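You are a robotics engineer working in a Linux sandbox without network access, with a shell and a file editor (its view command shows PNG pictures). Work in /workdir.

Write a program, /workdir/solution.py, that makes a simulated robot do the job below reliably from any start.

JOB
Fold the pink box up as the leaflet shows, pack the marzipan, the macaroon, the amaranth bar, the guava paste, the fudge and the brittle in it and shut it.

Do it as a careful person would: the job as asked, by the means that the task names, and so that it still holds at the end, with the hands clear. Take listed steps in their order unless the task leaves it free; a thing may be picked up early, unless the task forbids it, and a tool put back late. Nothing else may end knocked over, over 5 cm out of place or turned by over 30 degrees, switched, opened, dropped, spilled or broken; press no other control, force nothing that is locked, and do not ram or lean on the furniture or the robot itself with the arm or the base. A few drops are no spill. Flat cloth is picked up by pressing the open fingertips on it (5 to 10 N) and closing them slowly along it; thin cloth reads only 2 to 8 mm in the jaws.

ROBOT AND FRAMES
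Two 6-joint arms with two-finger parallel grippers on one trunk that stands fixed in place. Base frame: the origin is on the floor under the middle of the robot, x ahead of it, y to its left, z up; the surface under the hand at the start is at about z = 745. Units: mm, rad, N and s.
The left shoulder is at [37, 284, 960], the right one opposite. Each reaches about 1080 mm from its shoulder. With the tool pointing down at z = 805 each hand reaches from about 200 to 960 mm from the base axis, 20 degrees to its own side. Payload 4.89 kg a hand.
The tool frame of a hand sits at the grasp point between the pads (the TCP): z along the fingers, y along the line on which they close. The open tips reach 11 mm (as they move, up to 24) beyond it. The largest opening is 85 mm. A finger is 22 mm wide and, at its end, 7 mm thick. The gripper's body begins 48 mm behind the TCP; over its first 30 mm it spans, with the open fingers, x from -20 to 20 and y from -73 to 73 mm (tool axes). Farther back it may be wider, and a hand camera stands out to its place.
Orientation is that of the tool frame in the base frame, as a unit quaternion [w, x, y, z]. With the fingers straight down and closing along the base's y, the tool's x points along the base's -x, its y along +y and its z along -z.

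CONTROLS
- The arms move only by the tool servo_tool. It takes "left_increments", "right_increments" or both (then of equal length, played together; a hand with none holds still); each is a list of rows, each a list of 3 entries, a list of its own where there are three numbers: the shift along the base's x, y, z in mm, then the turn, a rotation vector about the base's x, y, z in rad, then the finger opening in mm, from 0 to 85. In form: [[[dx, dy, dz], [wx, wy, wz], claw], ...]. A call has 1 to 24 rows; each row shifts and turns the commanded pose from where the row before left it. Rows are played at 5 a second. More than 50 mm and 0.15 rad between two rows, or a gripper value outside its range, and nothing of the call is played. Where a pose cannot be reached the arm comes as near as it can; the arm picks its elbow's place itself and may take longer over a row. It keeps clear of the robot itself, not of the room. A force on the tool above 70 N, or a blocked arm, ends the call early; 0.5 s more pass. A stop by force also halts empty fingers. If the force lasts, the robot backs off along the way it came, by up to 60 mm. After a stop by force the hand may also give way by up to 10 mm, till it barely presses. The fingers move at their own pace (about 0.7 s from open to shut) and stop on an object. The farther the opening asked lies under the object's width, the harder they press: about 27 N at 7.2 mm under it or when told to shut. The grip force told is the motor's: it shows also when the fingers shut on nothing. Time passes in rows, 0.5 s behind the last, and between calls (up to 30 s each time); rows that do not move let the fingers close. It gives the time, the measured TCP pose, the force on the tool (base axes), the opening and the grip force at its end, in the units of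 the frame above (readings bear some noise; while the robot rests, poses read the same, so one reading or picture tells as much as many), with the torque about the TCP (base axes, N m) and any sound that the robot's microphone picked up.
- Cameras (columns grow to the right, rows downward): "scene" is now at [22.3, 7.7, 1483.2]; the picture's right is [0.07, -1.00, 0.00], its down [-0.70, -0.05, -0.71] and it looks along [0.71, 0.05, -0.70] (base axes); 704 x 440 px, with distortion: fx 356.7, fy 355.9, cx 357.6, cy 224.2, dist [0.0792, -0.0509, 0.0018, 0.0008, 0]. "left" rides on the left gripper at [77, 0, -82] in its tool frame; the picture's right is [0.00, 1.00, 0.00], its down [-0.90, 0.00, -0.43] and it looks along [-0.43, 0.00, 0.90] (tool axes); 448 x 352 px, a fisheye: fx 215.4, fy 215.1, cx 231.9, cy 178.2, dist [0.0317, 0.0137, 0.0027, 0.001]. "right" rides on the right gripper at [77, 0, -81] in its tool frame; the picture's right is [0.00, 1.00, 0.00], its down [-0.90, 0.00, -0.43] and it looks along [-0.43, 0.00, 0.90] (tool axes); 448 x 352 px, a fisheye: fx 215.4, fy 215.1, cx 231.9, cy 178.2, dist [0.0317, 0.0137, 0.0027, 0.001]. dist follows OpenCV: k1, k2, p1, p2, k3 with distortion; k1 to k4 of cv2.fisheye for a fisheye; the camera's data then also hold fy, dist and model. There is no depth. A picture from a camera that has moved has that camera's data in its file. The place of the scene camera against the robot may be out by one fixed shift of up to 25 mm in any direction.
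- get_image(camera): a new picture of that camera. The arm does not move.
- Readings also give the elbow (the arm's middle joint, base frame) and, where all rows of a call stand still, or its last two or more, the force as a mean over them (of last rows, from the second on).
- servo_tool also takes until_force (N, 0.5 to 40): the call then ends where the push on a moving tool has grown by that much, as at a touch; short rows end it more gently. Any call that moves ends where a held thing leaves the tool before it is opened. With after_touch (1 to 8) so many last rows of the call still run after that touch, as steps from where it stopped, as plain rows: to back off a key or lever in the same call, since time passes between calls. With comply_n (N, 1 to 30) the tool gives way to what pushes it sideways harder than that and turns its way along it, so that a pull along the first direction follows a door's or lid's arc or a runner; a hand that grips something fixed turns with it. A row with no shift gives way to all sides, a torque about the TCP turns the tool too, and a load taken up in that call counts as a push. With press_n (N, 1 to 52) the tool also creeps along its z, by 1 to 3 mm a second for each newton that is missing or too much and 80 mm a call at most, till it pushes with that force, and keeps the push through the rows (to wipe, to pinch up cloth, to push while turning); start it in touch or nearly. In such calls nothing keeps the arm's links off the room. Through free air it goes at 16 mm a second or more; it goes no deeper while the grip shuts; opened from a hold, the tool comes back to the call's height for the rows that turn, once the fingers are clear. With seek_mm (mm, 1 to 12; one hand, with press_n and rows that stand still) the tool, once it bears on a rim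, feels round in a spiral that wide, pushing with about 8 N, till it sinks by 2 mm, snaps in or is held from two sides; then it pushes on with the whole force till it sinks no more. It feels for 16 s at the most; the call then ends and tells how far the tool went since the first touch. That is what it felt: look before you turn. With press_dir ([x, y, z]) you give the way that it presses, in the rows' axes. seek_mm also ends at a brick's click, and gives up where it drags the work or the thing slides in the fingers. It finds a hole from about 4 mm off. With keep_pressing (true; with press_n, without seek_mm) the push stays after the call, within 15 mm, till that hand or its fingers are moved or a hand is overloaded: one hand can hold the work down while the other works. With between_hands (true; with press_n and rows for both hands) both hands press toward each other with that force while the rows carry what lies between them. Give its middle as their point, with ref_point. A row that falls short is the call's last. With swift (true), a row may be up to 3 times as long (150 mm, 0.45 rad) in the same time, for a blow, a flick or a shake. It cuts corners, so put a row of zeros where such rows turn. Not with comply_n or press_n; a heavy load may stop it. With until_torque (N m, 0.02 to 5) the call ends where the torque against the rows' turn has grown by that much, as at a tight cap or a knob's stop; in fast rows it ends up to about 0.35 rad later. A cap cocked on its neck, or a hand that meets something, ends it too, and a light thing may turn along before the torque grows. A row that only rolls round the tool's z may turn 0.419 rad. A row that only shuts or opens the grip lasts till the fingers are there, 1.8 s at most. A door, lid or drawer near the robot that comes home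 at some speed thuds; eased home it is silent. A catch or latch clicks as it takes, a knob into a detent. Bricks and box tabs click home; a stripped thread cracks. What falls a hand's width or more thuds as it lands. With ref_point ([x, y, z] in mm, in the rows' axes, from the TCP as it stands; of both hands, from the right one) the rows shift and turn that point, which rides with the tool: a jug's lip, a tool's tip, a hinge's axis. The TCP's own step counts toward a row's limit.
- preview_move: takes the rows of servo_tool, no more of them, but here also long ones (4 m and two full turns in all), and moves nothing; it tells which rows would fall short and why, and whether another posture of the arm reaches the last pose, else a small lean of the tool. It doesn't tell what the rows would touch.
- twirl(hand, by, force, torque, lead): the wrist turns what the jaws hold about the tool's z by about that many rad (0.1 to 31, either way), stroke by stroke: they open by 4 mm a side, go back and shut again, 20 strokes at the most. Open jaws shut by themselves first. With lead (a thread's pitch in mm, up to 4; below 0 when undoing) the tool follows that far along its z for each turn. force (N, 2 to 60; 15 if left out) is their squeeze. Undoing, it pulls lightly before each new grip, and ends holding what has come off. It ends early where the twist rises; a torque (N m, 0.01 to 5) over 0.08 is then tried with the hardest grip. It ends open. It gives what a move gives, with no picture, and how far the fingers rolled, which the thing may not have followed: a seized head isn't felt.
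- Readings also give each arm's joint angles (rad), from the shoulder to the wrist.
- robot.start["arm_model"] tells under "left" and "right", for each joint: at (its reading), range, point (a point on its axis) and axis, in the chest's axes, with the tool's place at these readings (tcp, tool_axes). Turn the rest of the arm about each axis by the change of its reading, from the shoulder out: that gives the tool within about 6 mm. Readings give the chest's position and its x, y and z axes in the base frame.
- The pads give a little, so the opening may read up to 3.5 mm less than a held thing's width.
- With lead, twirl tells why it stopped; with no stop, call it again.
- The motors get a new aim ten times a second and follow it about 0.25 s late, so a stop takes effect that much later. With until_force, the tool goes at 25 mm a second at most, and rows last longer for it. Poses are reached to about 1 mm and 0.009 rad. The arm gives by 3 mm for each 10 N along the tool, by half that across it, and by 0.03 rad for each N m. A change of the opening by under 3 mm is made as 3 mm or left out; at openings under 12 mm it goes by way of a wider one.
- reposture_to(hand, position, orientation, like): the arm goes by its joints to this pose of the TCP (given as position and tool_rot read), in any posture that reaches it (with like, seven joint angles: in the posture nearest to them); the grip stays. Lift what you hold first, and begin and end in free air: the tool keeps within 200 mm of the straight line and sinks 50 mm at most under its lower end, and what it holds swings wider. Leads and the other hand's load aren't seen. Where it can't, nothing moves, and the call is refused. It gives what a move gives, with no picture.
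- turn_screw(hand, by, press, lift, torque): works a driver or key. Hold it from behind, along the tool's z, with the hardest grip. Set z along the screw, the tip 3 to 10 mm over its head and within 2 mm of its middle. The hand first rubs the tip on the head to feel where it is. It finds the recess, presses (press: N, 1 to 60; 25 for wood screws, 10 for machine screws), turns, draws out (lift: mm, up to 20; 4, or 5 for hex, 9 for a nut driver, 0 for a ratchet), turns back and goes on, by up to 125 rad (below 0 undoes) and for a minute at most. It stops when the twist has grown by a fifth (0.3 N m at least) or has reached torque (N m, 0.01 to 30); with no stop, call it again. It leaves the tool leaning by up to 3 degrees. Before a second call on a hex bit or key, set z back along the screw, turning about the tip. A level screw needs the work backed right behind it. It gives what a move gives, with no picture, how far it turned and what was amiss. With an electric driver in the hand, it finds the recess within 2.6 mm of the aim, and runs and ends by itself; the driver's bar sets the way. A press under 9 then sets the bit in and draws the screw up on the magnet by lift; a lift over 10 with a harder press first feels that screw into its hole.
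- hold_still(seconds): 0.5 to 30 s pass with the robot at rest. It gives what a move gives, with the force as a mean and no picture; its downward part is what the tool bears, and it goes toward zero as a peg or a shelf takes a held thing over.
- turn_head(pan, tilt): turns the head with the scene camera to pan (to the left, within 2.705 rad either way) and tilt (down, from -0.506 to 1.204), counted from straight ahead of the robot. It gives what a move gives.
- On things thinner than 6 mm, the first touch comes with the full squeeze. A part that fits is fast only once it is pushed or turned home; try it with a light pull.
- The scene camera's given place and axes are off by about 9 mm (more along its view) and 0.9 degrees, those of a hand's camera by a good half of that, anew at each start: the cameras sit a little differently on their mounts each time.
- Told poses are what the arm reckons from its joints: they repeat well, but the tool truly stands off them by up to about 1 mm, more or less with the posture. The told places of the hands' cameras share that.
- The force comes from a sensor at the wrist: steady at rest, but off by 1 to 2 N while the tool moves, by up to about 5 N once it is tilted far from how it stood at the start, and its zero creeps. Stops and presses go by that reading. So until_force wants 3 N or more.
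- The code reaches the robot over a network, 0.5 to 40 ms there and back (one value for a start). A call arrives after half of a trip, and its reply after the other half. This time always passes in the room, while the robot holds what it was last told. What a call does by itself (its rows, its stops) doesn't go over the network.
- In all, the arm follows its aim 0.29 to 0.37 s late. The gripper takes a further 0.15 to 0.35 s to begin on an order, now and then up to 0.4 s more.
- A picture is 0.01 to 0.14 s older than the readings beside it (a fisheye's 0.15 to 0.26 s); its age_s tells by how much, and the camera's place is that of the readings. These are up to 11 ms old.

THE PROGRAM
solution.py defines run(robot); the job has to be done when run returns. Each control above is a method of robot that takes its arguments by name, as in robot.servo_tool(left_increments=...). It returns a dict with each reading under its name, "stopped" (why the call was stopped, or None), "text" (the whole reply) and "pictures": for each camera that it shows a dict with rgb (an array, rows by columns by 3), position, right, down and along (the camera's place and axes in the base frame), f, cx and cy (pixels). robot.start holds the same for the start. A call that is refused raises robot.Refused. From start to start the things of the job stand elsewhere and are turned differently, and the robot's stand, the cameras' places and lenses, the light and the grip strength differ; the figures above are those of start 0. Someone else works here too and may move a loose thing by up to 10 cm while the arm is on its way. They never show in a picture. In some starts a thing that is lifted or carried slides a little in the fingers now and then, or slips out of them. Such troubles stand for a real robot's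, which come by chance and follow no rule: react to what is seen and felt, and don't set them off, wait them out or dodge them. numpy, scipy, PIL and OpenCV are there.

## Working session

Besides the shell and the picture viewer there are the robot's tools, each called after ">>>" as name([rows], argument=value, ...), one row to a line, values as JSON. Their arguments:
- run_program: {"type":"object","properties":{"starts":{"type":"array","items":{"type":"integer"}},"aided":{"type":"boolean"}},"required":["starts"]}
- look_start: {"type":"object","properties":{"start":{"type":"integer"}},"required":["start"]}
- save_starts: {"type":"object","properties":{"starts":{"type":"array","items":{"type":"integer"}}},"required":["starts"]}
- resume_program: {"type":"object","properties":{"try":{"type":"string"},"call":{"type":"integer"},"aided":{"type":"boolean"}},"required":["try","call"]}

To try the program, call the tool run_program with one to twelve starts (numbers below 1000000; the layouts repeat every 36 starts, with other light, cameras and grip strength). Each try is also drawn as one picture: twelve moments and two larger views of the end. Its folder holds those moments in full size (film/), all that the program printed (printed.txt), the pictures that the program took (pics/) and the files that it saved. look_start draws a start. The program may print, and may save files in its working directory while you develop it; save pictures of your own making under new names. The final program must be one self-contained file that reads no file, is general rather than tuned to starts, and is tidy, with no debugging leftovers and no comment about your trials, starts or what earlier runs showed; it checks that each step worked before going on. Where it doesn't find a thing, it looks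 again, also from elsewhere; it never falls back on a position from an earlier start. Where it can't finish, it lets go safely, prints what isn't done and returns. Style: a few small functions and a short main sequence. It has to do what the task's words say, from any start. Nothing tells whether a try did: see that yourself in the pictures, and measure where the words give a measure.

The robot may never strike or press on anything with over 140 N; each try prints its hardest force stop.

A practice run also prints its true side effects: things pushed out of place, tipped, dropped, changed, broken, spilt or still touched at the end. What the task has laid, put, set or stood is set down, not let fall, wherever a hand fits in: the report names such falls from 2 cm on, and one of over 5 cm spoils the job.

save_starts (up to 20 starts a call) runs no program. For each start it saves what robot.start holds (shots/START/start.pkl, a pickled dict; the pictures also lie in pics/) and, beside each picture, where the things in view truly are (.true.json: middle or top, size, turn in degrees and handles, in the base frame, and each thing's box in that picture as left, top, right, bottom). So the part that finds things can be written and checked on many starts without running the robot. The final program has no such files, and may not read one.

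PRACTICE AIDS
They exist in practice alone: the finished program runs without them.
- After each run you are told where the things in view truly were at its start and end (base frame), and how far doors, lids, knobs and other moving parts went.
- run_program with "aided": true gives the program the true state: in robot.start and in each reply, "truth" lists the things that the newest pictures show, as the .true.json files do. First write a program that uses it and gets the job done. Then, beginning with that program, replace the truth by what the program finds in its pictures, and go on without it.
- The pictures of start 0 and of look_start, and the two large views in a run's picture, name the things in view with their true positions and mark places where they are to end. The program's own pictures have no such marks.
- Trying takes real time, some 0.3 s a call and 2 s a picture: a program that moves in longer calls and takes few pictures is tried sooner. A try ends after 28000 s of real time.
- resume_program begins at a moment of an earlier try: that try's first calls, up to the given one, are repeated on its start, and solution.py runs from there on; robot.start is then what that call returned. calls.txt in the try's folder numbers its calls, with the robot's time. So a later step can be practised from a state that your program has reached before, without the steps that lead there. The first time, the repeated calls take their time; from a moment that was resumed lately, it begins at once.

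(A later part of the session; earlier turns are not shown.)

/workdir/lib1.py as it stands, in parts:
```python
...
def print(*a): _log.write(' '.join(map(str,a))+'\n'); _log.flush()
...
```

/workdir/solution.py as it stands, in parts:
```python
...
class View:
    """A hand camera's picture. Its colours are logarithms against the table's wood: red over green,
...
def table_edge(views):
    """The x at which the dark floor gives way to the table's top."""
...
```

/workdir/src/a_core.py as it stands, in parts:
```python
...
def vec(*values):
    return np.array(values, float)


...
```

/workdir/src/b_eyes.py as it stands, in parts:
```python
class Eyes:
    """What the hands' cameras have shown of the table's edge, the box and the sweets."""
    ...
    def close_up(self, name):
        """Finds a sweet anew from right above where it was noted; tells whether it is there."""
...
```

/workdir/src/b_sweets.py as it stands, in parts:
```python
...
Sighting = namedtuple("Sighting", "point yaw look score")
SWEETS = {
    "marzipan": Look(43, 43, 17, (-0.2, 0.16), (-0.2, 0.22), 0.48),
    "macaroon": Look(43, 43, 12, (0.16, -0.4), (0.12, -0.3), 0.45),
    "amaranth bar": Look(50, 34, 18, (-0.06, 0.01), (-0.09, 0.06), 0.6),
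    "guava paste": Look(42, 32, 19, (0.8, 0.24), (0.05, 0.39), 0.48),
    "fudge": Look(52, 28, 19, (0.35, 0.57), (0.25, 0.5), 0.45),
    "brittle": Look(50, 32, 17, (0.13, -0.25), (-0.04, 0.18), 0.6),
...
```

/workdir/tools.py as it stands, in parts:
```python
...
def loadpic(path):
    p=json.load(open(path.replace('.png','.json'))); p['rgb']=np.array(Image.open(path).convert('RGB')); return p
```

```bash
cd /workdir; cat > s22.py <<'E'
import glob,re,numpy as np,cv2,sys
from tools import *
import solution as S
D={}
for d in glob.glob('shots/*')+glob.glob('runs/0[23]*start*'):
    s=int(re.findall(r'(\d+)$',d)[0])
    if glob.glob(d+'/pics/000_right.png'): D.setdefault(s,d)
rows=[]
for s,d in sorted(D.items()):
    o=[s,s%36]
    try:
        P={h:loadpic(f'{d}/pics/000_{h}.png') for h in ('left','right')}
        edge=S.table_edge([S.View(p,np.zeros(6),[],600) for p in P.values()])
    except Exception as e: continue
    for h,p in P.items():
        w=[]; v=S.View(p,np.zeros(6),w,edge); g=cv2.cvtColor(p['rgb'],cv2.COLOR_RGB2GRAY).astype(np.float32)
        noise=np.median(np.abs(cv2.Laplacian(g,-1))[g>120])
        o+=[*w[0].round(2),noise]
    rows.append(o)
R=np.array(rows); np.set_printoptions(suppress=True,linewidth=150); print(len(R))
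print(np.percentile(R,[0,5,50,95,100],axis=0).round(2))
for c,name in ((4,'L light'),(8,'R light'),(2,'L red'),(6,'R red'),(3,'L blue'),(7,'R blue'),(5,'Lnoise'),(9,'Rnoise')):
    k=np.argsort(R[:,c]); f=lambda ks:' '.join(f"{R[i,0]:.0f}(L{R[i,1]:.0f}):{R[i,c]:.2f}" for i in ks); print(name,'low',f(k[:5]),'| high',f(k[::-1][:9]))
E
python s22.py
```

```text
109
[[  0.     0.     0.    -0.36   4.74   3.     0.    -0.39   4.85   4.  ]
 [  5.4    2.     0.1   -0.32   5.     4.     0.07  -0.33   4.95   4.  ]
 [ 55.    16.     0.18  -0.26   5.17   6.     0.18  -0.26   5.19   7.  ]
 [413.6   32.6    0.24  -0.16   5.4    9.     0.25  -0.17   5.47   9.  ]
 [419.    35.     0.27  -0.07   5.53  10.     0.32  -0.14   5.57  17.  ]]
L light low 413(L17):4.74 63(L27):4.89 408(L12):4.96 60(L24):4.99 58(L22):5.00 | high 2(L2):5.53 46(L10):5.47 17(L17):5.44 402(L6):5.42 11(L11):5.40 28(L28):5.40 306(L18):5.39 68(L32):5.39 69(L33):5.38
R light low 13(L13):4.85 47(L11):4.86 417(L21):4.89 63(L27):4.91 8(L8):4.92 | high 403(L7):5.57 28(L28):5.55 11(L11):5.54 9(L9):5.51 2(L2):5.49 43(L7):5.48 416(L20):5.45 76(L4):5.44 21(L21):5.43
L red low 2(L2):0.00 409(L13):0.06 54(L18):0.09 46(L10):0.09 65(L29):0.10 | high 400(L4):0.27 110(L2):0.26 49(L13):0.26 25(L25):0.25 300(L12):0.25 67(L31):0.24 4(L4):0.24 324(L0):0.24 407(L11):0.24
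R red low 403(L7):0.00 11(L11):0.02 28(L28):0.02 9(L9):0.05 2(L2):0.06 | high 39(L3):0.32 318(L30):0.31 29(L29):0.28 49(L13):0.26 110(L2):0.25 32(L32):0.25 13(L13):0.25 5(L5):0.25 4(L4):0.24
L blue low 4(L4):-0.36 10(L10):-0.35 49(L13):-0.34 321(L33):-0.33 410(L14):-0.33 | high 2(L2):-0.07 409(L13):-0.13 65(L29):-0.16 17(L17):-0.16 71(L35):-0.16 0(L0):-0.16 306(L18):-0.17 43(L7):-0.18 38(L2):-0.19
R blue low 13(L13):-0.39 39(L3):-0.39 55(L19):-0.34 4(L4):-0.34 200(L20):-0.34 | high 403(L7):-0.14 2(L2):-0.14 28(L28):-0.15 17(L17):-0.15 315(L27):-0.16 9(L9):-0.17 65(L29):-0.17 409(L13):-0.17 0(L0):-0.17
Lnoise low 23(L23):3.00 160(L16):3.00 12(L12):4.00 3(L3):4.00 24(L24):4.00 | high 8(L8):10.00 200(L20):9.00 318(L30):9.00 321(L33):9.00 405(L9):9.00 2(L2):9.00 4(L4):9.00 57(L21):9.00 110(L2):8.00
Rnoise low 11(L11):4.00 8(L8):4.00 31(L31):4.00 20(L20):4.00 28(L28):4.00 | high 57(L21):17.00 45(L9):11.00 35(L35):10.00 330(L6):10.00 333(L9):10.00 32(L32):9.00 405(L9):9.00 25(L25):9.00 7(L7):9.00
```

```bash
cd /workdir; sed -i 's/"fudge": Look(52, 28, 19, (0.35, 0.57), (0.25, 0.5), 0.45)/"fudge": Look(52, 28, 19, (0.35, 0.57), (0.02, 0.34), 0.45)/' src/b_sweets.py; cat > src/x_truth.py <<'E'


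def true_sighting(name):
    t=TRUTH[name]; l=SWEETS[name]
    return Sighting(vec(*t['centre'][:2],9 if t['centre'][2]>759 else 0),None if l.length==l.width else t['yaw'],l,1)
def _sweet(self,name,lost):
    """dev: gathers close pictures even where the search fails"""
    t=true_sighting(name)
    if name not in self.sweets or np.linalg.norm(self.sweets[name].point-t.point)>22: say('   MISSED in stock',name)
    self.sweets[name]=t
    if not self.close_up(name) or np.linalg.norm(self.sweets[name].point-true_sighting(name).point)>8:
        say('   MISSED close',name); self.sweets[name]=true_sighting(name)
    return self.sweets[name]
Eyes.sweet=_sweet
E
./mk src/x_truth.py; cat lg
```

```text
#!/usr/bin/env python
# lg RUN : anomalies in the logs of a batch
import sys,glob,re,numpy as np
for d in sorted(glob.glob(f'/workdir/runs/{int(sys.argv[1]):03d}_start*')):
    try: L=[l for l in open(d+'/log.txt').read().split('\n') if 'joints allow' not in l]
    except FileNotFoundError: print(d,open(d+'/printed.txt').read()[-200:]); continue
    s=int(d.split('start')[1]); q=[];ev=[];out=[];cal=False;t=''
    for l in L:
        m=re.match(r'\[([\d.]+)\]',l); t=m.group(1) if m else t
        m=re.search(r'LOOK .* q([\d.]+) err (\[[^]]*\])?',l)
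        if m and float(m.group(1))>0:
            q.append((float(m.group(1)),t))
            if m.group(2) and cal:
                e=np.array(m.group(2)[1:-1].split(),float)
                if max(abs(e[:2]))>5 or abs(e[2])>2.5: out.append(f'{t} err{e}')
        if l.startswith('   edge'): cal=True; qu=min(q); q=[]; out.append(l.split('mounts')[0].strip())
        m=re.search(r'evidence (-?[\d.]+) (.*)',l)
        if m:
            if float(m.group(1))<0.7: out.append(f'{t} ev{m.group(1)} {m.group(2)[:28]}')
            else: ev.append(float(m.group(1)))
        if re.search('FAILED|LOST|touched|Trace|Error|HEARD|PULL',l) or 'NOTE' in l and 'click, click' not in l or 'STOPPED' in l and 'held thing' not in l and 'as much as was asked' not in l: out.append(t+' '+l.strip()[:90])
        m=re.search(r'ASTRAY \w+ \[([^]]*)\]',l)
        if m:
            e=np.array(m.group(1).split(),float)
            if max(abs(e[:2]))>7 or e[2]>3 or e[2]<-16: out.append(t+l)
    print(f"== {s} L{s%36} t={t} drags {sum('   cmd' in l for l in L)} locks {sum('] slid' in l for l in L)} qu {qu if cal else ''} qmin {min(q) if q else ''} | {open(d+'/printed.txt').read().strip()[-150:]}")
    print('   ','; '.join(out)[:900]); print(([l for l in L if l.startswith('   at')] or [''])[-1])
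    print('    grips',' '.join(l.split()[-2]+'/'+l.split()[-1] for l in L if l.startswith('   grip')))
```

>>> run_program(starts=[403,28,11,9,2,416,306,13,413,39], aided=true)

```text
start 403: the program ran to its end; ended at 616 s after 334 calls; force stops 0; side effects: none; picture: runs/041_start403/film.png
truly, at the start (base frame, mm): pink box middle [824.0, 221.0, 746.0], turned -17.0 degrees; marzipan middle [804.0, -101.0, 762.0], turned -1.0 degrees; pink box inside top [824.0, 223.0, 748.0], turned -17.0 degrees; macaroon middle [798.0, -172.0, 764.0], turned -8.0 degrees; amaranth bar middle [882.0, -107.0, 763.0], turned 1.0 degrees; guava paste middle [876.0, -179.0, 763.0], turned -1.0 degrees; fudge middle [960.0, -114.0, 763.0], turned -8.0 degrees; brittle middle [954.0, -185.0, 762.0], turned 1.0 degrees; pink box left front ear middle [677.0, 137.0, 746.0], turned to -0.0 degrees (shut 90.0, open 0.0); pink box left side middle [712.0, 254.0, 746.0], turned to 0.0 degrees (shut 90.0, open 0.0); pink box front wall middle [789.0, 104.0, 746.0], turned to -0.0 degrees (shut 90.0, open 0.0); pink box wall top middle [781.0, 77.0, 746.0], turned to -0.0 degrees (shut 90.0, open 0.0); pink box inner wall middle [773.0, 50.0, 746.0], turned to 0.0 degrees (shut 90.0, open 0.0); pink box left back ear middle [747.0, 370.0, 746.0], turned to 0.0 degrees (shut 90.0, open 0.0); pink box back wall middle [858.0, 338.0, 746.0], turned to -0.0 degrees (shut 90.0, open 0.0); pink box right front ear middle [901.0, 70.0, 746.0], turned to -0.0 degrees (shut 90.0, open 0.0)
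truly, at the end (base frame, mm): pink box middle [706.0, 176.0, 746.0], turned 16.0 degrees; pink box wall top middle [733.0, 86.0, 796.0], turned to 91.8 degrees (shut 90.0, open 0.0); pink box front wall middle [734.0, 83.0, 772.0], turned to 89.4 degrees (shut 90.0, open 0.0); pink box lid flap middle [730.0, 94.0, 779.0], turned to 87.9 degrees (shut 90.0, open 0.0); pink box inner wall middle [732.0, 90.0, 772.0], turned to 87.4 degrees (shut 90.0, open 0.0); pink box lid middle [704.0, 183.0, 798.0], turned to 91.6 degrees (shut 90.0, open 0.0); pink box left lid wing middle [623.0, 155.0, 779.0], turned to 93.3 degrees (shut 90.0, open 0.0); pink box left side middle [618.0, 150.0, 772.0], turned to 89.5 degrees (shut 90.0, open 0.0); sweets board middle [879.0, -143.0, 749.0], turned -95.0 degrees; pink box right side middle [794.0, 202.0, 772.0], turned to 89.4 degrees (shut 90.0, open 0.0); pink box back wall middle [678.0, 270.0, 772.0], turned to 87.4 degrees (shut 90.0, open 0.0); teal t-shirt middle [976.0, -362.0, 781.0], its own corners (two of the hem, then the upper outer ends) [[981.0, -441.0, 750.0], [972.0, -369.0, 750.0], [1074.0, -313.0, 750.0], [899.0, -417.0, 750.0]], the middle of its top edge [999.0, -278.0, 754.0], 21% lying open
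truly, parts that move: pink box left front ear turns from 90 (shut) to 0 (open) degrees: -0 at the start, -8.2 to 159.2 on the way, 89.6 at the end; pink box left side turns from 90 (shut) to 0 (open) degrees: 0 at the start, 0 to 138.5 on the way, 89.5 at the end; pink box front wall turns from 90 (shut) to 0 (open) degrees: -0 at the start, -0 to 91.3 on the way, 89.4 at the end; pink box wall top turns from 90 (shut) to 0 (open) degrees: -0 at the start, -0.1 to 95.7 on the way, 91.8 at the end; pink box inner wall turns from 90 (shut) to 0 (open) degrees: 0 at the start, 0 to 110.4 on the way, 87.4 at the end; pink box left back ear turns from 90 (shut) to 0 (open) degrees: 0 at the start, -8.2 to 159.5 on the way, 84.6 at the end; pink box back wall turns from 90 (shut) to 0 (open) degrees: -0 at the start, -0.2 to 87.4 on the way, 87.4 at the end; pink box right front ear turns from 90 (shut) to 0 (open) degrees: -0 at the start, -7.7 to 157 on the way, 89.6 at the end
The box is folded, packed and shut.

start 28: the program ran to its end; ended at 611 s after 321 calls; force stops 0; side effects: none; picture: runs/041_start28/film.png
truly, at the start (base frame, mm): pink box middle [791.0, 246.0, 746.0], turned 11.0 degrees; marzipan middle [775.0, -41.0, 762.0], turned -76.0 degrees; pink box inside top [790.0, 248.0, 748.0], turned 11.0 degrees; macaroon middle [704.0, -54.0, 764.0], turned -83.0 degrees; amaranth bar middle [789.0, -117.0, 763.0], turned -74.0 degrees; guava paste middle [719.0, -131.0, 763.0], turned -76.0 degrees; fudge middle [804.0, -194.0, 763.0], turned -83.0 degrees; brittle middle [733.0, -207.0, 762.0], turned -74.0 degrees; pink box back wall middle [767.0, 366.0, 746.0], turned to -0.0 degrees (shut 90.0, open 0.0); pink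 box left back ear middle [652.0, 342.0, 746.0], turned to 0.0 degrees (shut 90.0, open 0.0); pink box left side middle [676.0, 223.0, 746.0], turned to 0.0 degrees (shut 90.0, open 0.0); pink box lid middle [743.0, 480.0, 746.0], turned to 0.0 degrees (shut 90.0, open 0.0); pink box left lid wing middle [638.0, 462.0, 746.0], turned to 0.0 degrees (shut 90.0, open 0.0); pink box right back ear middle [881.0, 388.0, 746.0], turned to 0.0 degrees (shut 90.0, open 0.0); pink box right side middle [905.0, 269.0, 746.0], turned to -0.0 degrees (shut 90.0, open 0.0); pink box right lid wing middle [847.0, 504.0, 746.0], turned to 0.0 degrees (shut 90.0, open 0.0)
truly, at the end (base frame, mm): pink box middle [753.0, 174.0, 746.0], turned 22.0 degrees; pink box wall top middle [788.0, 88.0, 796.0], turned to 94.1 degrees (shut 90.0, open 0.0); pink box front wall middle [789.0, 85.0, 772.0], turned to 89.5 degrees (shut 90.0, open 0.0); pink box lid flap middle [784.0, 95.0, 779.0], turned to 87.9 degrees (shut 90.0, open 0.0); pink box inner wall middle [786.0, 91.0, 771.0], turned to 85.1 degrees (shut 90.0, open 0.0); sweets board middle [754.0, -124.0, 749.0], turned -169.0 degrees; pink box lid middle [750.0, 181.0, 798.0], turned to 91.5 degrees (shut 90.0, open 0.0); pink box left lid wing middle [672.0, 146.0, 779.0], turned to 94.8 degrees (shut 90.0, open 0.0); pink box left side middle [668.0, 140.0, 772.0], turned to 89.7 degrees (shut 90.0, open 0.0); pink box right side middle [837.0, 209.0, 772.0], turned to 89.7 degrees (shut 90.0, open 0.0); pink box back wall middle [716.0, 265.0, 772.0], turned to 87.4 degrees (shut 90.0, open 0.0); teal t-shirt middle [1026.0, -312.0, 781.0], its own corners (two of the hem, then the upper outer ends) [[1031.0, -391.0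, 750.0], [1022.0, -319.0, 750.0], [1124.0, -263.0, 750.0], [949.0, -367.0, 750.0]], the middle of its top edge [1049.0, -228.0, 754.0], 21% lying open; box leaflet middle [1112.0, 222.0, 878.0], turned -88.0 degrees; washing tray middle [1035.0, -315.0, 775.0], turned 0.0 degrees
truly, parts that move: pink box back wall turns from 90 (shut) to 0 (open) degrees: -0 at the start, -0.1 to 87.4 on the way, 87.4 at the end; pink box left back ear turns from 90 (shut) to 0 (open) degrees: 0 at the start, -7.3 to 159.5 on the way, 84.8 at the end; pink box left side turns from 90 (shut) to 0 (open) degrees: 0 at the start, 0 to 138.1 on the way, 89.7 at the end; pink box lid turns from 90 (shut) to 0 (open) degrees: 0 at the start, -0.7 to 91.6 on the way, 91.5 at the end; pink box left lid wing turns from 90 (shut) to 0 (open) degrees: 0 at the start, -0.1 to 166.4 on the way, 94.8 at the end; pink box right back ear turns from 90 (shut) to 0 (open) degrees: 0 at the start, -5.3 to 161.5 on the way, 87.5 at the end; pink box right side turns from 90 (shut) to 0 (open) degrees: -0 at the start, -0 to 137.1 on the way, 89.7 at the end; pink box right lid wing turns from 90 (shut) to 0 (open) degrees: 0 at the start, 0 to 165.9 on the way, 94 at the end
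The box is folded, packed and shut.

start 11: the program ran to its end; ended at 578 s after 316 calls; force stops 0; side effects: none; picture: runs/041_start11/film.png
truly, at the start (base frame, mm): pink box middle [752.0, 199.0, 746.0], turned -8.0 degrees; marzipan middle [749.0, -82.0, 762.0], turned 1.0 degrees; pink box inside top [752.0, 201.0, 748.0], turned -8.0 degrees; macaroon middle [745.0, -153.0, 764.0], turned -6.0 degrees; amaranth bar middle [827.0, -86.0, 763.0], turned 3.0 degrees; guava paste middle [823.0, -158.0, 763.0], turned 1.0 degrees; fudge middle [904.0, -90.0, 763.0], turned -6.0 degrees; brittle middle [901.0, -162.0, 762.0], turned 3.0 degrees; pink box left side middle [636.0, 216.0, 746.0], turned to 0.0 degrees (shut 90.0, open 0.0); pink box left back ear middle [654.0, 336.0, 746.0], turned to 0.0 degrees (shut 90.0, open 0.0); pink box left front ear middle [619.0, 95.0, 746.0], turned to -0.0 degrees (shut 90.0, open 0.0); pink box back wall middle [770.0, 320.0, 746.0], turned to -0.0 degrees (shut 90.0, open 0.0); pink box front wall middle [734.0, 79.0, 746.0], turned to -0.0 degrees (shut 90.0, open 0.0); pink box left lid wing middle [682.0, 454.0, 746.0], turned to 0.0 degrees (shut 90.0, open 0.0); pink box wall top middle [730.0, 51.0, 746.0], turned to -0.0 degrees (shut 90.0, open 0.0); pink box inner wall middle [726.0, 23.0, 746.0], turned to 0.0 degrees (shut 90.0, open 0.0)
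truly, at the end (base frame, mm): pink box middle [705.0, 173.0, 746.0], turned 18.0 degrees; pink box wall top middle [734.0, 84.0, 796.0], turned to 92.5 degrees (shut 90.0, open 0.0); pink box front wall middle [735.0, 81.0, 772.0], turned to 89.4 degrees (shut 90.0, open 0.0); pink box lid flap middle [731.0, 92.0, 779.0], turned to 87.8 degrees (shut 90.0, open 0.0); pink box inner wall middle [732.0, 88.0, 772.0], turned to 86.7 degrees (shut 90.0, open 0.0); sweets board middle [825.0, -122.0, 749.0], turned -93.0 degrees; pink box lid middle [703.0, 180.0, 798.0], turned to 91.7 degrees (shut 90.0, open 0.0); pink box left lid wing middle [622.0, 150.0, 778.0], turned to 92.8 degrees (shut 90.0, open 0.0); pink box left side middle [618.0, 145.0, 772.0], turned to 90.3 degrees (shut 90.0, open 0.0); pink box right side middle [792.0, 201.0, 772.0], turned to 89.5 degrees (shut 90.0, open 0.0); pink box back wall middle [675.0, 266.0, 772.0], turned to 87.4 degrees (shut 90.0, open 0.0); teal t-shirt middle [976.0, -362.0, 781.0], its own corners (two of the hem, then the upper outer ends) [[981.0, -441.0, 750.0], [972.0, -369.0, 750.0], [1074.0, -313.0, 750.0], [899.0, -417.0, 750.0]], the middle of its top edge [999.0, -278.0, 754.0], 21% lying open; box leaflet middle [1132.0, 159.0, 878.0], turned -93.0 degrees
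truly, parts that move: pink box left side turns from 90 (shut) to 0 (open) degrees: 0 at the start, 0 to 138.1 on the way, 90.3 at the end; pink box left back ear turns from 90 (shut) to 0 (open) degrees: 0 at the start, -7.2 to 159.6 on the way, 85.9 at the end; pink box left front ear turns from 90 (shut) to 0 (open) degrees: -0 at the start, -7.3 to 161.3 on the way, 89.6 at the end; pink box back wall turns from 90 (shut) to 0 (open) degrees: -0 at the start, -0.3 to 87.4 on the way, 87.4 at the end; pink box front wall turns from 90 (shut) to 0 (open) degrees: -0 at the start, -0 to 91.4 on the way, 89.4 at the end; pink box left lid wing turns from 90 (shut) to 0 (open) degrees: 0 at the start, 0 to 162.8 on the way, 92.8 at the end; pink box wall top turns from 90 (shut) to 0 (open) degrees: -0 at the start, -0 to 95.9 on the way, 92.5 at the end; pink box inner wall turns from 90 (shut) to 0 (open) degrees: 0 at the start, 0 to 109.6 on the way, 86.7 at the end
The box is folded, packed and shut.

start 9: the program ran to its end; ended at 595 s after 330 calls; force stops 0; side effects: none; picture: runs/041_start9/film.png
truly, at the start (base frame, mm): pink box middle [838.0, 219.0, 746.0], turned -17.0 degrees; marzipan middle [742.0, -111.0, 762.0], turned 13.0 degrees; pink box inside top [839.0, 221.0, 748.0], turned -17.0 degrees; macaroon middle [754.0, -182.0, 764.0], turned 6.0 degrees; amaranth bar middle [819.0, -99.0, 763.0], turned 15.0 degrees; guava paste middle [831.0, -170.0, 763.0], turned 13.0 degrees; fudge middle [896.0, -86.0, 763.0], turned 6.0 degrees; brittle middle [908.0, -157.0, 762.0], turned 15.0 degrees; pink box left side middle [726.0, 253.0, 746.0], turned to 0.0 degrees (shut 90.0, open 0.0); pink box left back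 ear middle [761.0, 369.0, 746.0], turned to 0.0 degrees (shut 90.0, open 0.0); pink box left front ear middle [692.0, 135.0, 746.0], turned to -0.0 degrees (shut 90.0, open 0.0); pink box back wall middle [873.0, 336.0, 746.0], turned to -0.0 degrees (shut 90.0, open 0.0); pink box left lid wing middle [805.0, 481.0, 746.0], turned to 0.0 degrees (shut 90.0, open 0.0); pink box front wall middle [804.0, 103.0, 746.0], turned to -0.0 degrees (shut 90.0, open 0.0); pink box wall top middle [795.0, 75.0, 746.0], turned to -0.0 degrees (shut 90.0, open 0.0); pink box inner wall middle [788.0, 49.0, 746.0], turned to 0.0 degrees (shut 90.0, open 0.0)
truly, at the end (base frame, mm): pink box middle [753.0, 176.0, 746.0], turned 22.0 degrees; pink box wall top middle [789.0, 89.0, 796.0], turned to 94.1 degrees (shut 90.0, open 0.0); pink box front wall middle [790.0, 86.0, 772.0], turned to 89.5 degrees (shut 90.0, open 0.0); pink box lid flap middle [786.0, 97.0, 778.0], turned to 87.8 degrees (shut 90.0, open 0.0); pink box inner wall middle [788.0, 93.0, 771.0], turned to 85.0 degrees (shut 90.0, open 0.0); sweets board middle [825.0, -134.0, 749.0], turned -81.0 degrees; pink box lid middle [751.0, 182.0, 798.0], turned to 91.8 degrees (shut 90.0, open 0.0); pink box left lid wing middle [673.0, 146.0, 778.0], turned to 94.1 degrees (shut 90.0, open 0.0); pink box left side middle [669.0, 141.0, 772.0], turned to 89.9 degrees (shut 90.0, open 0.0); pink box right side middle [838.0, 211.0, 772.0], turned to 89.7 degrees (shut 90.0, open 0.0); pink box back wall middle [716.0, 266.0, 772.0], turned to 87.4 degrees (shut 90.0, open 0.0); box leaflet middle [1139.0, 184.0, 878.0], turned -89.0 degrees; teal t-shirt middle [1026.0, -362.0, 781.0], its own corners (two of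 the hem, then the upper outer ends) [[1031.0, -441.0, 750.0], [1022.0, -369.0, 750.0], [1124.0, -313.0, 750.0], [949.0, -417.0, 750.0]], the middle of its top edge [1049.0, -278.0, 754.0], 21% lying open; washing tray middle [1035.0, -365.0, 775.0], turned 0.0 degrees
truly, parts that move: pink box left side turns from 90 (shut) to 0 (open) degrees: 0 at the start, 0 to 137.8 on the way, 89.9 at the end; pink box left back ear turns from 90 (shut) to 0 (open) degrees: 0 at the start, -6.7 to 159.8 on the way, 85.1 at the end; pink box left front ear turns from 90 (shut) to 0 (open) degrees: -0 at the start, -6.8 to 157.4 on the way, 89.6 at the end; pink box back wall turns from 90 (shut) to 0 (open) degrees: -0 at the start, -0.1 to 87.4 on the way, 87.4 at the end; pink box left lid wing turns from 90 (shut) to 0 (open) degrees: 0 at the start, 0 to 165 on the way, 94.1 at the end; pink box front wall turns from 90 (shut) to 0 (open) degrees: -0 at the start, -0 to 91.3 on the way, 89.5 at the end; pink box wall top turns from 90 (shut) to 0 (open) degrees: -0 at the start, -0.2 to 97.3 on the way, 94.1 at the end; pink box inner wall turns from 90 (shut) to 0 (open) degrees: 0 at the start, 0 to 109.5 on the way, 85 at the end
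The box is folded, packed and shut.

start 2: the program ran to its end; ended at 601 s after 326 calls; force stops 0; side effects: none; picture: runs/041_start2/film.png
truly, at the start (base frame, mm): pink box middle [844.0, 224.0, 746.0], turned 16.0 degrees; marzipan middle [870.0, -107.0, 762.0], turned -111.0 degrees; pink box inside top [844.0, 225.0, 748.0], turned 16.0 degrees; macaroon middle [805.0, -76.0, 764.0], turned -118.0 degrees; amaranth bar middle [837.0, -177.0, 763.0], turned -109.0 degrees; guava paste middle [771.0, -147.0, 763.0], turned -111.0 degrees; fudge middle [803.0, -248.0, 763.0], turned -118.0 degrees; brittle middle [738.0, -217.0, 762.0], turned -109.0 degrees; pink box left side middle [732.0, 191.0, 746.0], turned to 0.0 degrees (shut 90.0, open 0.0); pink box left back ear middle [699.0, 308.0, 746.0], turned to 0.0 degrees (shut 90.0, open 0.0); pink box left front ear middle [766.0, 74.0, 746.0], turned to -0.0 degrees (shut 90.0, open 0.0); sweets board middle [804.0, -162.0, 749.0], turned 155.0 degrees; pink box left lid wing middle [675.0, 426.0, 746.0], turned to 0.0 degrees (shut 90.0, open 0.0); pink box back wall middle [810.0, 341.0, 746.0], turned to -0.0 degrees (shut 90.0, open 0.0); pink box front wall middle [878.0, 107.0, 746.0], turned to -0.0 degrees (shut 90.0, open 0.0); pink box wall top middle [886.0, 79.0, 746.0], turned to -0.0 degrees (shut 90.0, open 0.0)
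truly, at the end (base frame, mm): pink box middle [795.0, 177.0, 746.0], turned 29.0 degrees; pink box wall top middle [840.0, 95.0, 796.0], turned to 92.9 degrees (shut 90.0, open 0.0); pink box front wall middle [842.0, 92.0, 772.0], turned to 89.4 degrees (shut 90.0, open 0.0); pink box lid flap middle [836.0, 102.0, 780.0], turned to 88.1 degrees (shut 90.0, open 0.0); pink box inner wall middle [839.0, 98.0, 772.0], turned to 86.2 degrees (shut 90.0, open 0.0); sweets board middle [804.0, -162.0, 749.0], turned 155.0 degrees; pink box lid middle [792.0, 183.0, 798.0], turned to 91.4 degrees (shut 90.0, open 0.0); pink box left lid wing middle [719.0, 138.0, 779.0], turned to 95.0 degrees (shut 90.0, open 0.0); pink box left side middle [715.0, 132.0, 772.0], turned to 89.5 degrees (shut 90.0, open 0.0); pink box right side middle [875.0, 221.0, 772.0], turned to 89.5 degrees (shut 90.0, open 0.0); pink box back wall middle [748.0, 262.0, 772.0], turned to 87.4 degrees (shut 90.0, open 0.0); red board middle [993.0, -40.0, 550.0], turned -90.0 degrees; box leaflet middle [1265.0, 88.0, 878.0], turned -75.0 degrees; teal t-shirt middle [1076.0, -362.0, 781.0], its own corners (two of the hem, then the upper outer ends) [[1081.0, -441.0, 750.0], [1072.0, -369.0, 750.0], [1174.0, -313.0, 750.0], [999.0, -417.0, 750.0]], the middle of its top edge [1099.0, -278.0, 754.0], 21% lying open; washing tray middle [1085.0, -365.0, 775.0], turned 0.0 degrees
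truly, parts that move: pink box left side turns from 90 (shut) to 0 (open) degrees: 0 at the start, 0 to 136.9 on the way, 89.5 at the end; pink box left back ear turns from 90 (shut) to 0 (open) degrees: 0 at the start, -4.9 to 160.1 on the way, 86.3 at the end; pink box left front ear turns from 90 (shut) to 0 (open) degrees: -0 at the start, -6.4 to 160.2 on the way, 89.6 at the end; pink box left lid wing turns from 90 (shut) to 0 (open) degrees: 0 at the start, 0 to 167.6 on the way, 95 at the end; pink box back wall turns from 90 (shut) to 0 (open) degrees: -0 at the start, -0.3 to 87.4 on the way, 87.4 at the end; pink box front wall turns from 90 (shut) to 0 (open) degrees: -0 at the start, -0.8 to 91.6 on the way, 89.4 at the end; pink box wall top turns from 90 (shut) to 0 (open) degrees: -0 at the start, -0.2 to 94.1 on the way, 92.9 at the end; pink box lid turns from 90 (shut) to 0 (open) degrees: -0 at the start, -0.6 to 91.6 on the way, 91.4 at the end
The box is folded, packed and shut.

start 416: the program ran to its end; ended at 579 s after 307 calls; force stops 0; side effects: none; picture: runs/041_start416/film.png
truly, at the start (base frame, mm): pink box middle [846.0, 344.0, 746.0], turned -17.0 degrees; marzipan middle [651.0, -12.0, 762.0], turned 22.0 degrees; pink box inside top [846.0, 345.0, 748.0], turned -17.0 degrees; macaroon middle [673.0, -80.0, 764.0], turned 15.0 degrees; amaranth bar middle [725.0, 13.0, 763.0], turned 24.0 degrees; guava paste middle [747.0, -55.0, 763.0], turned 22.0 degrees; fudge middle [799.0, 38.0, 763.0], turned 15.0 degrees; brittle middle [821.0, -30.0, 762.0], turned 24.0 degrees; pink box left side middle [734.0, 378.0, 746.0], turned to 0.0 degrees (shut 90.0, open 0.0); pink box left front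 ear middle [699.0, 261.0, 746.0], turned to -0.0 degrees (shut 90.0, open 0.0); pink box left back ear middle [770.0, 494.0, 746.0], turned to 0.0 degrees (shut 90.0, open 0.0); pink box front wall middle [810.0, 227.0, 746.0], turned to -0.0 degrees (shut 90.0, open 0.0); pink box wall top middle [802.0, 200.0, 746.0], turned to -0.0 degrees (shut 90.0, open 0.0); sweets board middle [736.0, -21.0, 749.0], turned -72.0 degrees; pink box back wall middle [882.0, 460.0, 746.0], turned to -0.0 degrees (shut 90.0, open 0.0); pink box inner wall middle [794.0, 173.0, 746.0], turned to 0.0 degrees (shut 90.0, open 0.0)
truly, at the end (base frame, mm): pink box middle [709.0, 223.0, 746.0], turned 17.0 degrees; pink box wall top middle [736.0, 133.0, 796.0], turned to 92.4 degrees (shut 90.0, open 0.0); sweets board middle [736.0, -21.0, 749.0], turned -72.0 degrees; pink box front wall middle [737.0, 130.0, 772.0], turned to 89.4 degrees (shut 90.0, open 0.0); pink box lid flap middle [734.0, 141.0, 778.0], turned to 87.6 degrees (shut 90.0, open 0.0); pink box inner wall middle [735.0, 137.0, 772.0], turned to 86.8 degrees (shut 90.0, open 0.0); pink box lid middle [707.0, 230.0, 797.0], turned to 92.0 degrees (shut 90.0, open 0.0); pink box left lid wing middle [626.0, 201.0, 778.0], turned to 95.7 degrees (shut 90.0, open 0.0); pink box left side middle [621.0, 196.0, 772.0], turned to 89.5 degrees (shut 90.0, open 0.0); pink box right side middle [797.0, 250.0, 772.0], turned to 89.4 degrees (shut 90.0, open 0.0); pink box back wall middle [680.0, 316.0, 772.0], turned to 87.4 degrees (shut 90.0, open 0.0); teal t-shirt middle [976.0, -262.0, 781.0], its own corners (two of the hem, then the upper outer ends) [[981.0, -341.0, 750.0], [972.0, -269.0, 750.0], [1074.0, -213.0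, 750.0], [899.0, -317.0, 750.0]], the middle of its top edge [999.0, -178.0, 754.0], 21% lying open; washing tray middle [985.0, -265.0, 775.0], turned 0.0 degrees; box leaflet middle [1120.0, 224.0, 878.0], turned -103.0 degrees
truly, parts that move: pink box left side turns from 90 (shut) to 0 (open) degrees: 0 at the start, 0 to 138.2 on the way, 89.5 at the end; pink box left front ear turns from 90 (shut) to 0 (open) degrees: -0 at the start, -7.5 to 158.1 on the way, 89.6 at the end; pink box left back ear turns from 90 (shut) to 0 (open) degrees: 0 at the start, -7.5 to 160 on the way, 85.3 at the end; pink box front wall turns from 90 (shut) to 0 (open) degrees: -0 at the start, -0 to 91.4 on the way, 89.4 at the end; pink box wall top turns from 90 (shut) to 0 (open) degrees: -0 at the start, -0.1 to 97.2 on the way, 92.4 at the end; pink box back wall turns from 90 (shut) to 0 (open) degrees: -0 at the start, -0.2 to 87.4 on the way, 87.4 at the end; pink box inner wall turns from 90 (shut) to 0 (open) degrees: 0 at the start, 0 to 109 on the way, 86.8 at the end; pink box right front ear turns from 90 (shut) to 0 (open) degrees: -0 at the start, -6 to 157.1 on the way, 89.6 at the end
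The box is folded, packed and shut.

start 306: the program ran to its end; ended at 600 s after 331 calls; force stops 0; side effects: none; picture: runs/041_start306/film.png
truly, at the start (base frame, mm): pink box middle [755.0, 228.0, 746.0], turned 5.0 degrees; marzipan middle [940.0, -172.0, 762.0], turned -178.0 degrees; pink box inside top [755.0, 230.0, 748.0], turned 5.0 degrees; macaroon middle [943.0, -101.0, 764.0], turned 175.0 degrees; amaranth bar middle [862.0, -170.0, 763.0], turned -176.0 degrees; guava paste middle [865.0, -98.0, 763.0], turned -178.0 degrees; fudge middle [784.0, -167.0, 763.0], turned 175.0 degrees; brittle middle [787.0, -95.0, 762.0], turned -176.0 degrees; pink box left side middle [639.0, 218.0, 746.0], turned to 0.0 degrees (shut 90.0, open 0.0); pink box left back ear middle [629.0, 339.0, 746.0], turned to 0.0 degrees (shut 90.0, open 0.0); pink box left front ear middle [649.0, 96.0, 746.0], turned to -0.0 degrees (shut 90.0, open 0.0); pink box back wall middle [745.0, 349.0, 746.0], turned to -0.0 degrees (shut 90.0, open 0.0); pink box front wall middle [765.0, 107.0, 746.0], turned to -0.0 degrees (shut 90.0, open 0.0); pink box left lid wing middle [628.0, 460.0, 746.0], turned to 0.0 degrees (shut 90.0, open 0.0); pink box wall top middle [768.0, 78.0, 746.0], turned to -0.0 degrees (shut 90.0, open 0.0); pink box inner wall middle [770.0, 51.0, 746.0], turned to 0.0 degrees (shut 90.0, open 0.0)
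truly, at the end (base frame, mm): pink box middle [705.0, 175.0, 746.0], turned 17.0 degrees; pink box wall top middle [732.0, 85.0, 796.0], turned to 92.8 degrees (shut 90.0, open 0.0); pink box front wall middle [733.0, 82.0, 772.0], turned to 89.4 degrees (shut 90.0, open 0.0); pink box lid flap middle [730.0, 93.0, 779.0], turned to 87.8 degrees (shut 90.0, open 0.0); pink box inner wall middle [731.0, 89.0, 772.0], turned to 86.4 degrees (shut 90.0, open 0.0); pink box lid middle [703.0, 182.0, 798.0], turned to 91.7 degrees (shut 90.0, open 0.0); sweets board middle [863.0, -134.0, 749.0], turned 88.0 degrees; pink box left lid wing middle [622.0, 153.0, 778.0], turned to 93.9 degrees (shut 90.0, open 0.0); pink box left side middle [617.0, 148.0, 772.0], turned to 90.0 degrees (shut 90.0, open 0.0); pink box right side middle [793.0, 202.0, 772.0], turned to 89.5 degrees (shut 90.0, open 0.0); pink box back wall middle [676.0, 268.0, 772.0], turned to 87.4 degrees (shut 90.0, open 0.0); teal t-shirt middle [976.0, -362.0, 781.0], its own corners (two of the hem, then the upper outer ends) [[981.0, -441.0, 750.0], [972.0, -369.0, 750.0], [1074.0, -313.0, 750.0], [899.0, -417.0, 750.0]], the middle of its top edge [999.0, -278.0, 754.0], 21% lying open
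truly, parts that move: pink box left side turns from 90 (shut) to 0 (open) degrees: 0 at the start, 0 to 137.2 on the way, 90 at the end; pink box left back ear turns from 90 (shut) to 0 (open) degrees: 0 at the start, -5.4 to 160.9 on the way, 85.4 at the end; pink box left front ear turns from 90 (shut) to 0 (open) degrees: -0 at the start, -5.4 to 159.6 on the way, 89.6 at the end; pink box back wall turns from 90 (shut) to 0 (open) degrees: -0 at the start, -0.1 to 87.4 on the way, 87.4 at the end; pink box front wall turns from 90 (shut) to 0 (open) degrees: -0 at the start, -0 to 91.3 on the way, 89.4 at the end; pink box left lid wing turns from 90 (shut) to 0 (open) degrees: 0 at the start, 0 to 164.9 on the way, 93.9 at the end; pink box wall top turns from 90 (shut) to 0 (open) degrees: -0 at the start, -0.2 to 96.8 on the way, 92.8 at the end; pink box inner wall turns from 90 (shut) to 0 (open) degrees: 0 at the start, 0 to 109.1 on the way, 86.4 at the end
The box is folded, packed and shut.

start 13: the program ran to its end; ended at 626 s after 352 calls; force stops 0; side effects: none; picture: runs/041_start13/film.png
truly, at the start (base frame, mm): pink box middle [774.0, 250.0, 746.0], turned 1.0 degrees; marzipan middle [775.0, -104.0, 762.0], turned 1.0 degrees; pink box inside top [774.0, 252.0, 748.0], turned 1.0 degrees; macaroon middle [771.0, -176.0, 764.0], turned -6.0 degrees; amaranth bar middle [853.0, -108.0, 763.0], turned 3.0 degrees; guava paste middle [849.0, -180.0, 763.0], turned 1.0 degrees; fudge middle [931.0, -112.0, 763.0], turned -6.0 degrees; brittle middle [927.0, -184.0, 762.0], turned 3.0 degrees; sweets board middle [851.0, -144.0, 749.0], turned -93.0 degrees; pink box left side middle [657.0, 247.0, 746.0],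 turned to 0.0 degrees (shut 90.0, open 0.0); pink box left front ear middle [661.0, 125.0, 746.0], turned to -0.0 degrees (shut 90.0, open 0.0); pink box left back ear middle [654.0, 368.0, 746.0], turned to 0.0 degrees (shut 90.0, open 0.0); teal t-shirt middle [976.0, -362.0, 781.0], its own corners (two of the hem, then the upper outer ends) [[981.0, -441.0, 750.0], [972.0, -369.0, 750.0], [1074.0, -313.0, 750.0], [899.0, -417.0, 750.0]], the middle of its top edge [999.0, -278.0, 754.0], 21% lying open; washing tray middle [985.0, -365.0, 775.0], turned 0.0 degrees; pink box front wall middle [777.0, 128.0, 746.0], turned to -0.0 degrees (shut 90.0, open 0.0); pink box back wall middle [771.0, 372.0, 746.0], turned to -0.0 degrees (shut 90.0, open 0.0)
truly, at the end (base frame, mm): pink box middle [707.0, 174.0, 746.0], turned 17.0 degrees; pink box wall top middle [734.0, 84.0, 796.0], turned to 94.7 degrees (shut 90.0, open 0.0); pink box front wall middle [735.0, 81.0, 772.0], turned to 89.5 degrees (shut 90.0, open 0.0); pink box lid flap middle [731.0, 92.0, 779.0], turned to 88.0 degrees (shut 90.0, open 0.0); pink box inner wall middle [733.0, 88.0, 771.0], turned to 84.5 degrees (shut 90.0, open 0.0); sweets board middle [851.0, -144.0, 749.0], turned -93.0 degrees; pink box lid middle [704.0, 181.0, 798.0], turned to 91.5 degrees (shut 90.0, open 0.0); pink box left lid wing middle [622.0, 152.0, 779.0], turned to 90.5 degrees (shut 90.0, open 0.0); pink box left side middle [619.0, 147.0, 772.0], turned to 89.8 degrees (shut 90.0, open 0.0); pink box right side middle [794.0, 201.0, 772.0], turned to 89.8 degrees (shut 90.0, open 0.0); pink box back wall middle [678.0, 267.0, 772.0], turned to 87.4 degrees (shut 90.0, open 0.0); box leaflet middle [1139.0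, 97.0, 878.0], turned -81.0 degrees; teal t-shirt middle [976.0, -362.0, 781.0], its own corners (two of the hem, then the upper outer ends) [[981.0, -441.0, 750.0], [972.0, -369.0, 750.0], [1074.0, -313.0, 750.0], [899.0, -417.0, 750.0]], the middle of its top edge [999.0, -278.0, 754.0], 21% lying open; washing tray middle [985.0, -365.0, 775.0], turned 0.0 degrees
truly, parts that move: pink box left side turns from 90 (shut) to 0 (open) degrees: 0 at the start, 0 to 137.3 on the way, 89.8 at the end; pink box left front ear turns from 90 (shut) to 0 (open) degrees: -0 at the start, -5.6 to 159.3 on the way, 89.6 at the end; pink box left back ear turns from 90 (shut) to 0 (open) degrees: 0 at the start, -5.5 to 160.3 on the way, 85 at the end; pink box front wall turns from 90 (shut) to 0 (open) degrees: -0 at the start, -0 to 91.4 on the way, 89.5 at the end; pink box back wall turns from 90 (shut) to 0 (open) degrees: -0 at the start, -0.1 to 87.4 on the way, 87.4 at the end; pink box right side turns from 90 (shut) to 0 (open) degrees: 0 at the start, 0 to 138.1 on the way, 89.8 at the end; pink box wall top turns from 90 (shut) to 0 (open) degrees: -0 at the start, -0.1 to 94.9 on the way, 94.7 at the end; pink box right back ear turns from 90 (shut) to 0 (open) degrees: 0 at the start, -7.2 to 161.8 on the way, 85.8 at the end
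The box is folded, packed and shut.

start 413: the program ran to its end; ended at 590 s after 324 calls; force stops 0; side effects: none; picture: runs/041_start413/film.png
truly, at the start (base frame, mm): pink box middle [739.0, 234.0, 746.0], turned 5.0 degrees; marzipan middle [780.0, -165.0, 762.0], turned 10.0 degrees; pink box inside top [739.0, 236.0, 748.0], turned 5.0 degrees; macaroon middle [787.0, -237.0, 764.0], turned 3.0 degrees; amaranth bar middle [857.0, -157.0, 763.0], turned 12.0 degrees; guava paste middle [865.0, -229.0, 763.0], turned 10.0 degrees; fudge middle [935.0, -149.0, 763.0], turned 3.0 degrees; brittle middle [942.0, -221.0, 762.0], turned 12.0 degrees; pink box left side middle [623.0, 224.0, 746.0], turned to 0.0 degrees (shut 90.0, open 0.0); pink box left back ear middle [613.0, 345.0, 746.0], turned to 0.0 degrees (shut 90.0, open 0.0); pink box left front ear middle [633.0, 102.0, 746.0], turned to -0.0 degrees (shut 90.0, open 0.0); pink box back wall middle [729.0, 355.0, 746.0], turned to -0.0 degrees (shut 90.0, open 0.0); pink box left lid wing middle [613.0, 466.0, 746.0], turned to 0.0 degrees (shut 90.0, open 0.0); pink box front wall middle [749.0, 113.0, 746.0], turned to -0.0 degrees (shut 90.0, open 0.0); pink box wall top middle [751.0, 84.0, 746.0], turned to -0.0 degrees (shut 90.0, open 0.0); pink box lid middle [719.0, 471.0, 746.0], turned to 0.0 degrees (shut 90.0, open 0.0)
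truly, at the end (base frame, mm): pink box middle [707.0, 175.0, 746.0], turned 17.0 degrees; pink box wall top middle [735.0, 86.0, 796.0], turned to 92.5 degrees (shut 90.0, open 0.0); pink box front wall middle [735.0, 83.0, 772.0], turned to 89.4 degrees (shut 90.0, open 0.0); pink box lid flap middle [732.0, 94.0, 778.0], turned to 87.6 degrees (shut 90.0, open 0.0); pink box inner wall middle [733.0, 90.0, 772.0], turned to 86.7 degrees (shut 90.0, open 0.0); pink box lid middle [705.0, 182.0, 797.0], turned to 91.9 degrees (shut 90.0, open 0.0); pink box left lid wing middle [625.0, 154.0, 778.0], turned to 95.4 degrees (shut 90.0, open 0.0); pink box left side middle [619.0, 149.0, 772.0], turned to 89.5 degrees (shut 90.0, open 0.0); sweets board middle [861.0, -193.0, 749.0], turned -84.0 degrees; pink box right side middle [795.0, 202.0, 772.0], turned to 89.5 degrees (shut 90.0, open 0.0); pink box back wall middle [679.0, 269.0, 772.0], turned to 87.4 degrees (shut 90.0, open 0.0); box leaflet middle [1088.0, 136.0, 878.0], turned -100.0 degrees
truly, parts that move: pink box left side turns from 90 (shut) to 0 (open) degrees: 0 at the start, 0 to 136.3 on the way, 89.5 at the end; pink box left back ear turns from 90 (shut) to 0 (open) degrees: 0 at the start, -3.6 to 159 on the way, 85.4 at the end; pink box left front ear turns from 90 (shut) to 0 (open) degrees: -0 at the start, -3.6 to 160 on the way, 89.6 at the end; pink box back wall turns from 90 (shut) to 0 (open) degrees: -0 at the start, -0.9 to 87.4 on the way, 87.4 at the end; pink box left lid wing turns from 90 (shut) to 0 (open) degrees: 0 at the start, 0 to 168.5 on the way, 95.4 at the end; pink box front wall turns from 90 (shut) to 0 (open) degrees: -0 at the start, -0 to 91.3 on the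 way, 89.4 at the end; pink box wall top turns from 90 (shut) to 0 (open) degrees: -0 at the start, -0.2 to 94.1 on the way, 92.5 at the end; pink box lid turns from 90 (shut) to 0 (open) degrees: 0 at the start, -0.7 to 91.9 on the way, 91.9 at the end
The box is folded, packed and shut.

start 39: the program ran to its end; ended at 666 s after 379 calls; force stops 0; side effects: none; picture: runs/041_start39/film.png
truly, at the start (base frame, mm): pink box middle [824.0, 229.0, 746.0], turned -5.0 degrees; marzipan middle [856.0, -78.0, 762.0], turned -3.0 degrees; pink box inside top [824.0, 231.0, 748.0], turned -5.0 degrees; macaroon middle [846.0, -150.0, 764.0], turned -10.0 degrees; amaranth bar middle [933.0, -88.0, 763.0], turned -1.0 degrees; guava paste middle [924.0, -160.0, 763.0], turned -3.0 degrees; fudge middle [1010.0, -98.0, 763.0], turned -10.0 degrees; brittle middle [1001.0, -169.0, 762.0], turned -1.0 degrees; pink box left side middle [707.0, 238.0, 746.0], turned to 0.0 degrees (shut 90.0, open 0.0); pink box left back ear middle [717.0, 359.0, 746.0], turned to 0.0 degrees (shut 90.0, open 0.0); pink box left front ear middle [698.0, 116.0, 746.0], turned to -0.0 degrees (shut 90.0, open 0.0); pink box back wall middle [833.0, 350.0, 746.0], turned to -0.0 degrees (shut 90.0, open 0.0); pink box left lid wing middle [736.0, 478.0, 746.0], turned to 0.0 degrees (shut 90.0, open 0.0); pink box front wall middle [814.0, 108.0, 746.0], turned to -0.0 degrees (shut 90.0, open 0.0); pink box wall top middle [812.0, 79.0, 746.0], turned to -0.0 degrees (shut 90.0, open 0.0); pink box lid middle [842.0, 466.0, 746.0], turned to 0.0 degrees (shut 90.0, open 0.0)
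truly, at the end (base frame, mm): pink box middle [707.0, 175.0, 746.0], turned 16.0 degrees; pink box wall top middle [733.0, 85.0, 796.0], turned to 94.5 degrees (shut 90.0, open 0.0); pink box front wall middle [734.0, 81.0, 772.0], turned to 89.5 degrees (shut 90.0, open 0.0); pink box lid flap middle [731.0, 93.0, 779.0], turned to 87.8 degrees (shut 90.0, open 0.0); pink box inner wall middle [732.0, 88.0, 771.0], turned to 84.7 degrees (shut 90.0, open 0.0); pink box lid middle [705.0, 181.0, 798.0], turned to 91.8 degrees (shut 90.0, open 0.0); pink box left lid wing middle [624.0, 154.0, 778.0], turned to 92.2 degrees (shut 90.0, open 0.0); pink box left side middle [619.0, 149.0, 772.0], turned to 89.7 degrees (shut 90.0, open 0.0); pink box right side middle [795.0, 200.0, 772.0], turned to 89.7 degrees (shut 90.0, open 0.0); sweets board middle [928.0, -124.0, 749.0], turned -97.0 degrees; pink box back wall middle [680.0, 268.0, 772.0], turned to 87.4 degrees (shut 90.0, open 0.0); teal t-shirt middle [976.0, -362.0, 781.0], its own corners (two of the hem, then the upper outer ends) [[981.0, -441.0, 750.0], [972.0, -369.0, 750.0], [1074.0, -313.0, 750.0], [899.0, -417.0, 750.0]], the middle of its top edge [999.0, -278.0, 754.0], 21% lying open
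truly, parts that move: pink box left side turns from 90 (shut) to 0 (open) degrees: 0 at the start, 0 to 138 on the way, 89.7 at the end; pink box left back ear turns from 90 (shut) to 0 (open) degrees: 0 at the start, -7.1 to 162.1 on the way, 84.6 at the end; pink box left front ear turns from 90 (shut) to 0 (open) degrees: -0 at the start, -7.1 to 158.5 on the way, 89.6 at the end; pink box back wall turns from 90 (shut) to 0 (open) degrees: -0 at the start, -0.2 to 87.4 on the way, 87.4 at the end; pink box left lid wing turns from 90 (shut) to 0 (open) degrees: 0 at the start, 0 to 163.3 on the way, 92.2 at the end; pink box front wall turns from 90 (shut) to 0 (open) degrees: -0 at the start, -0 to 91.6 on the way, 89.5 at the end; pink box wall top turns from 90 (shut) to 0 (open) degrees: -0 at the start, -0.1 to 94.6 on the way, 94.5 at the end; pink box lid turns from 90 (shut) to 0 (open) degrees: 0 at the start, -0.7 to 91.8 on the way, 91.8 at the end
The box is folded, packed and shut.
```

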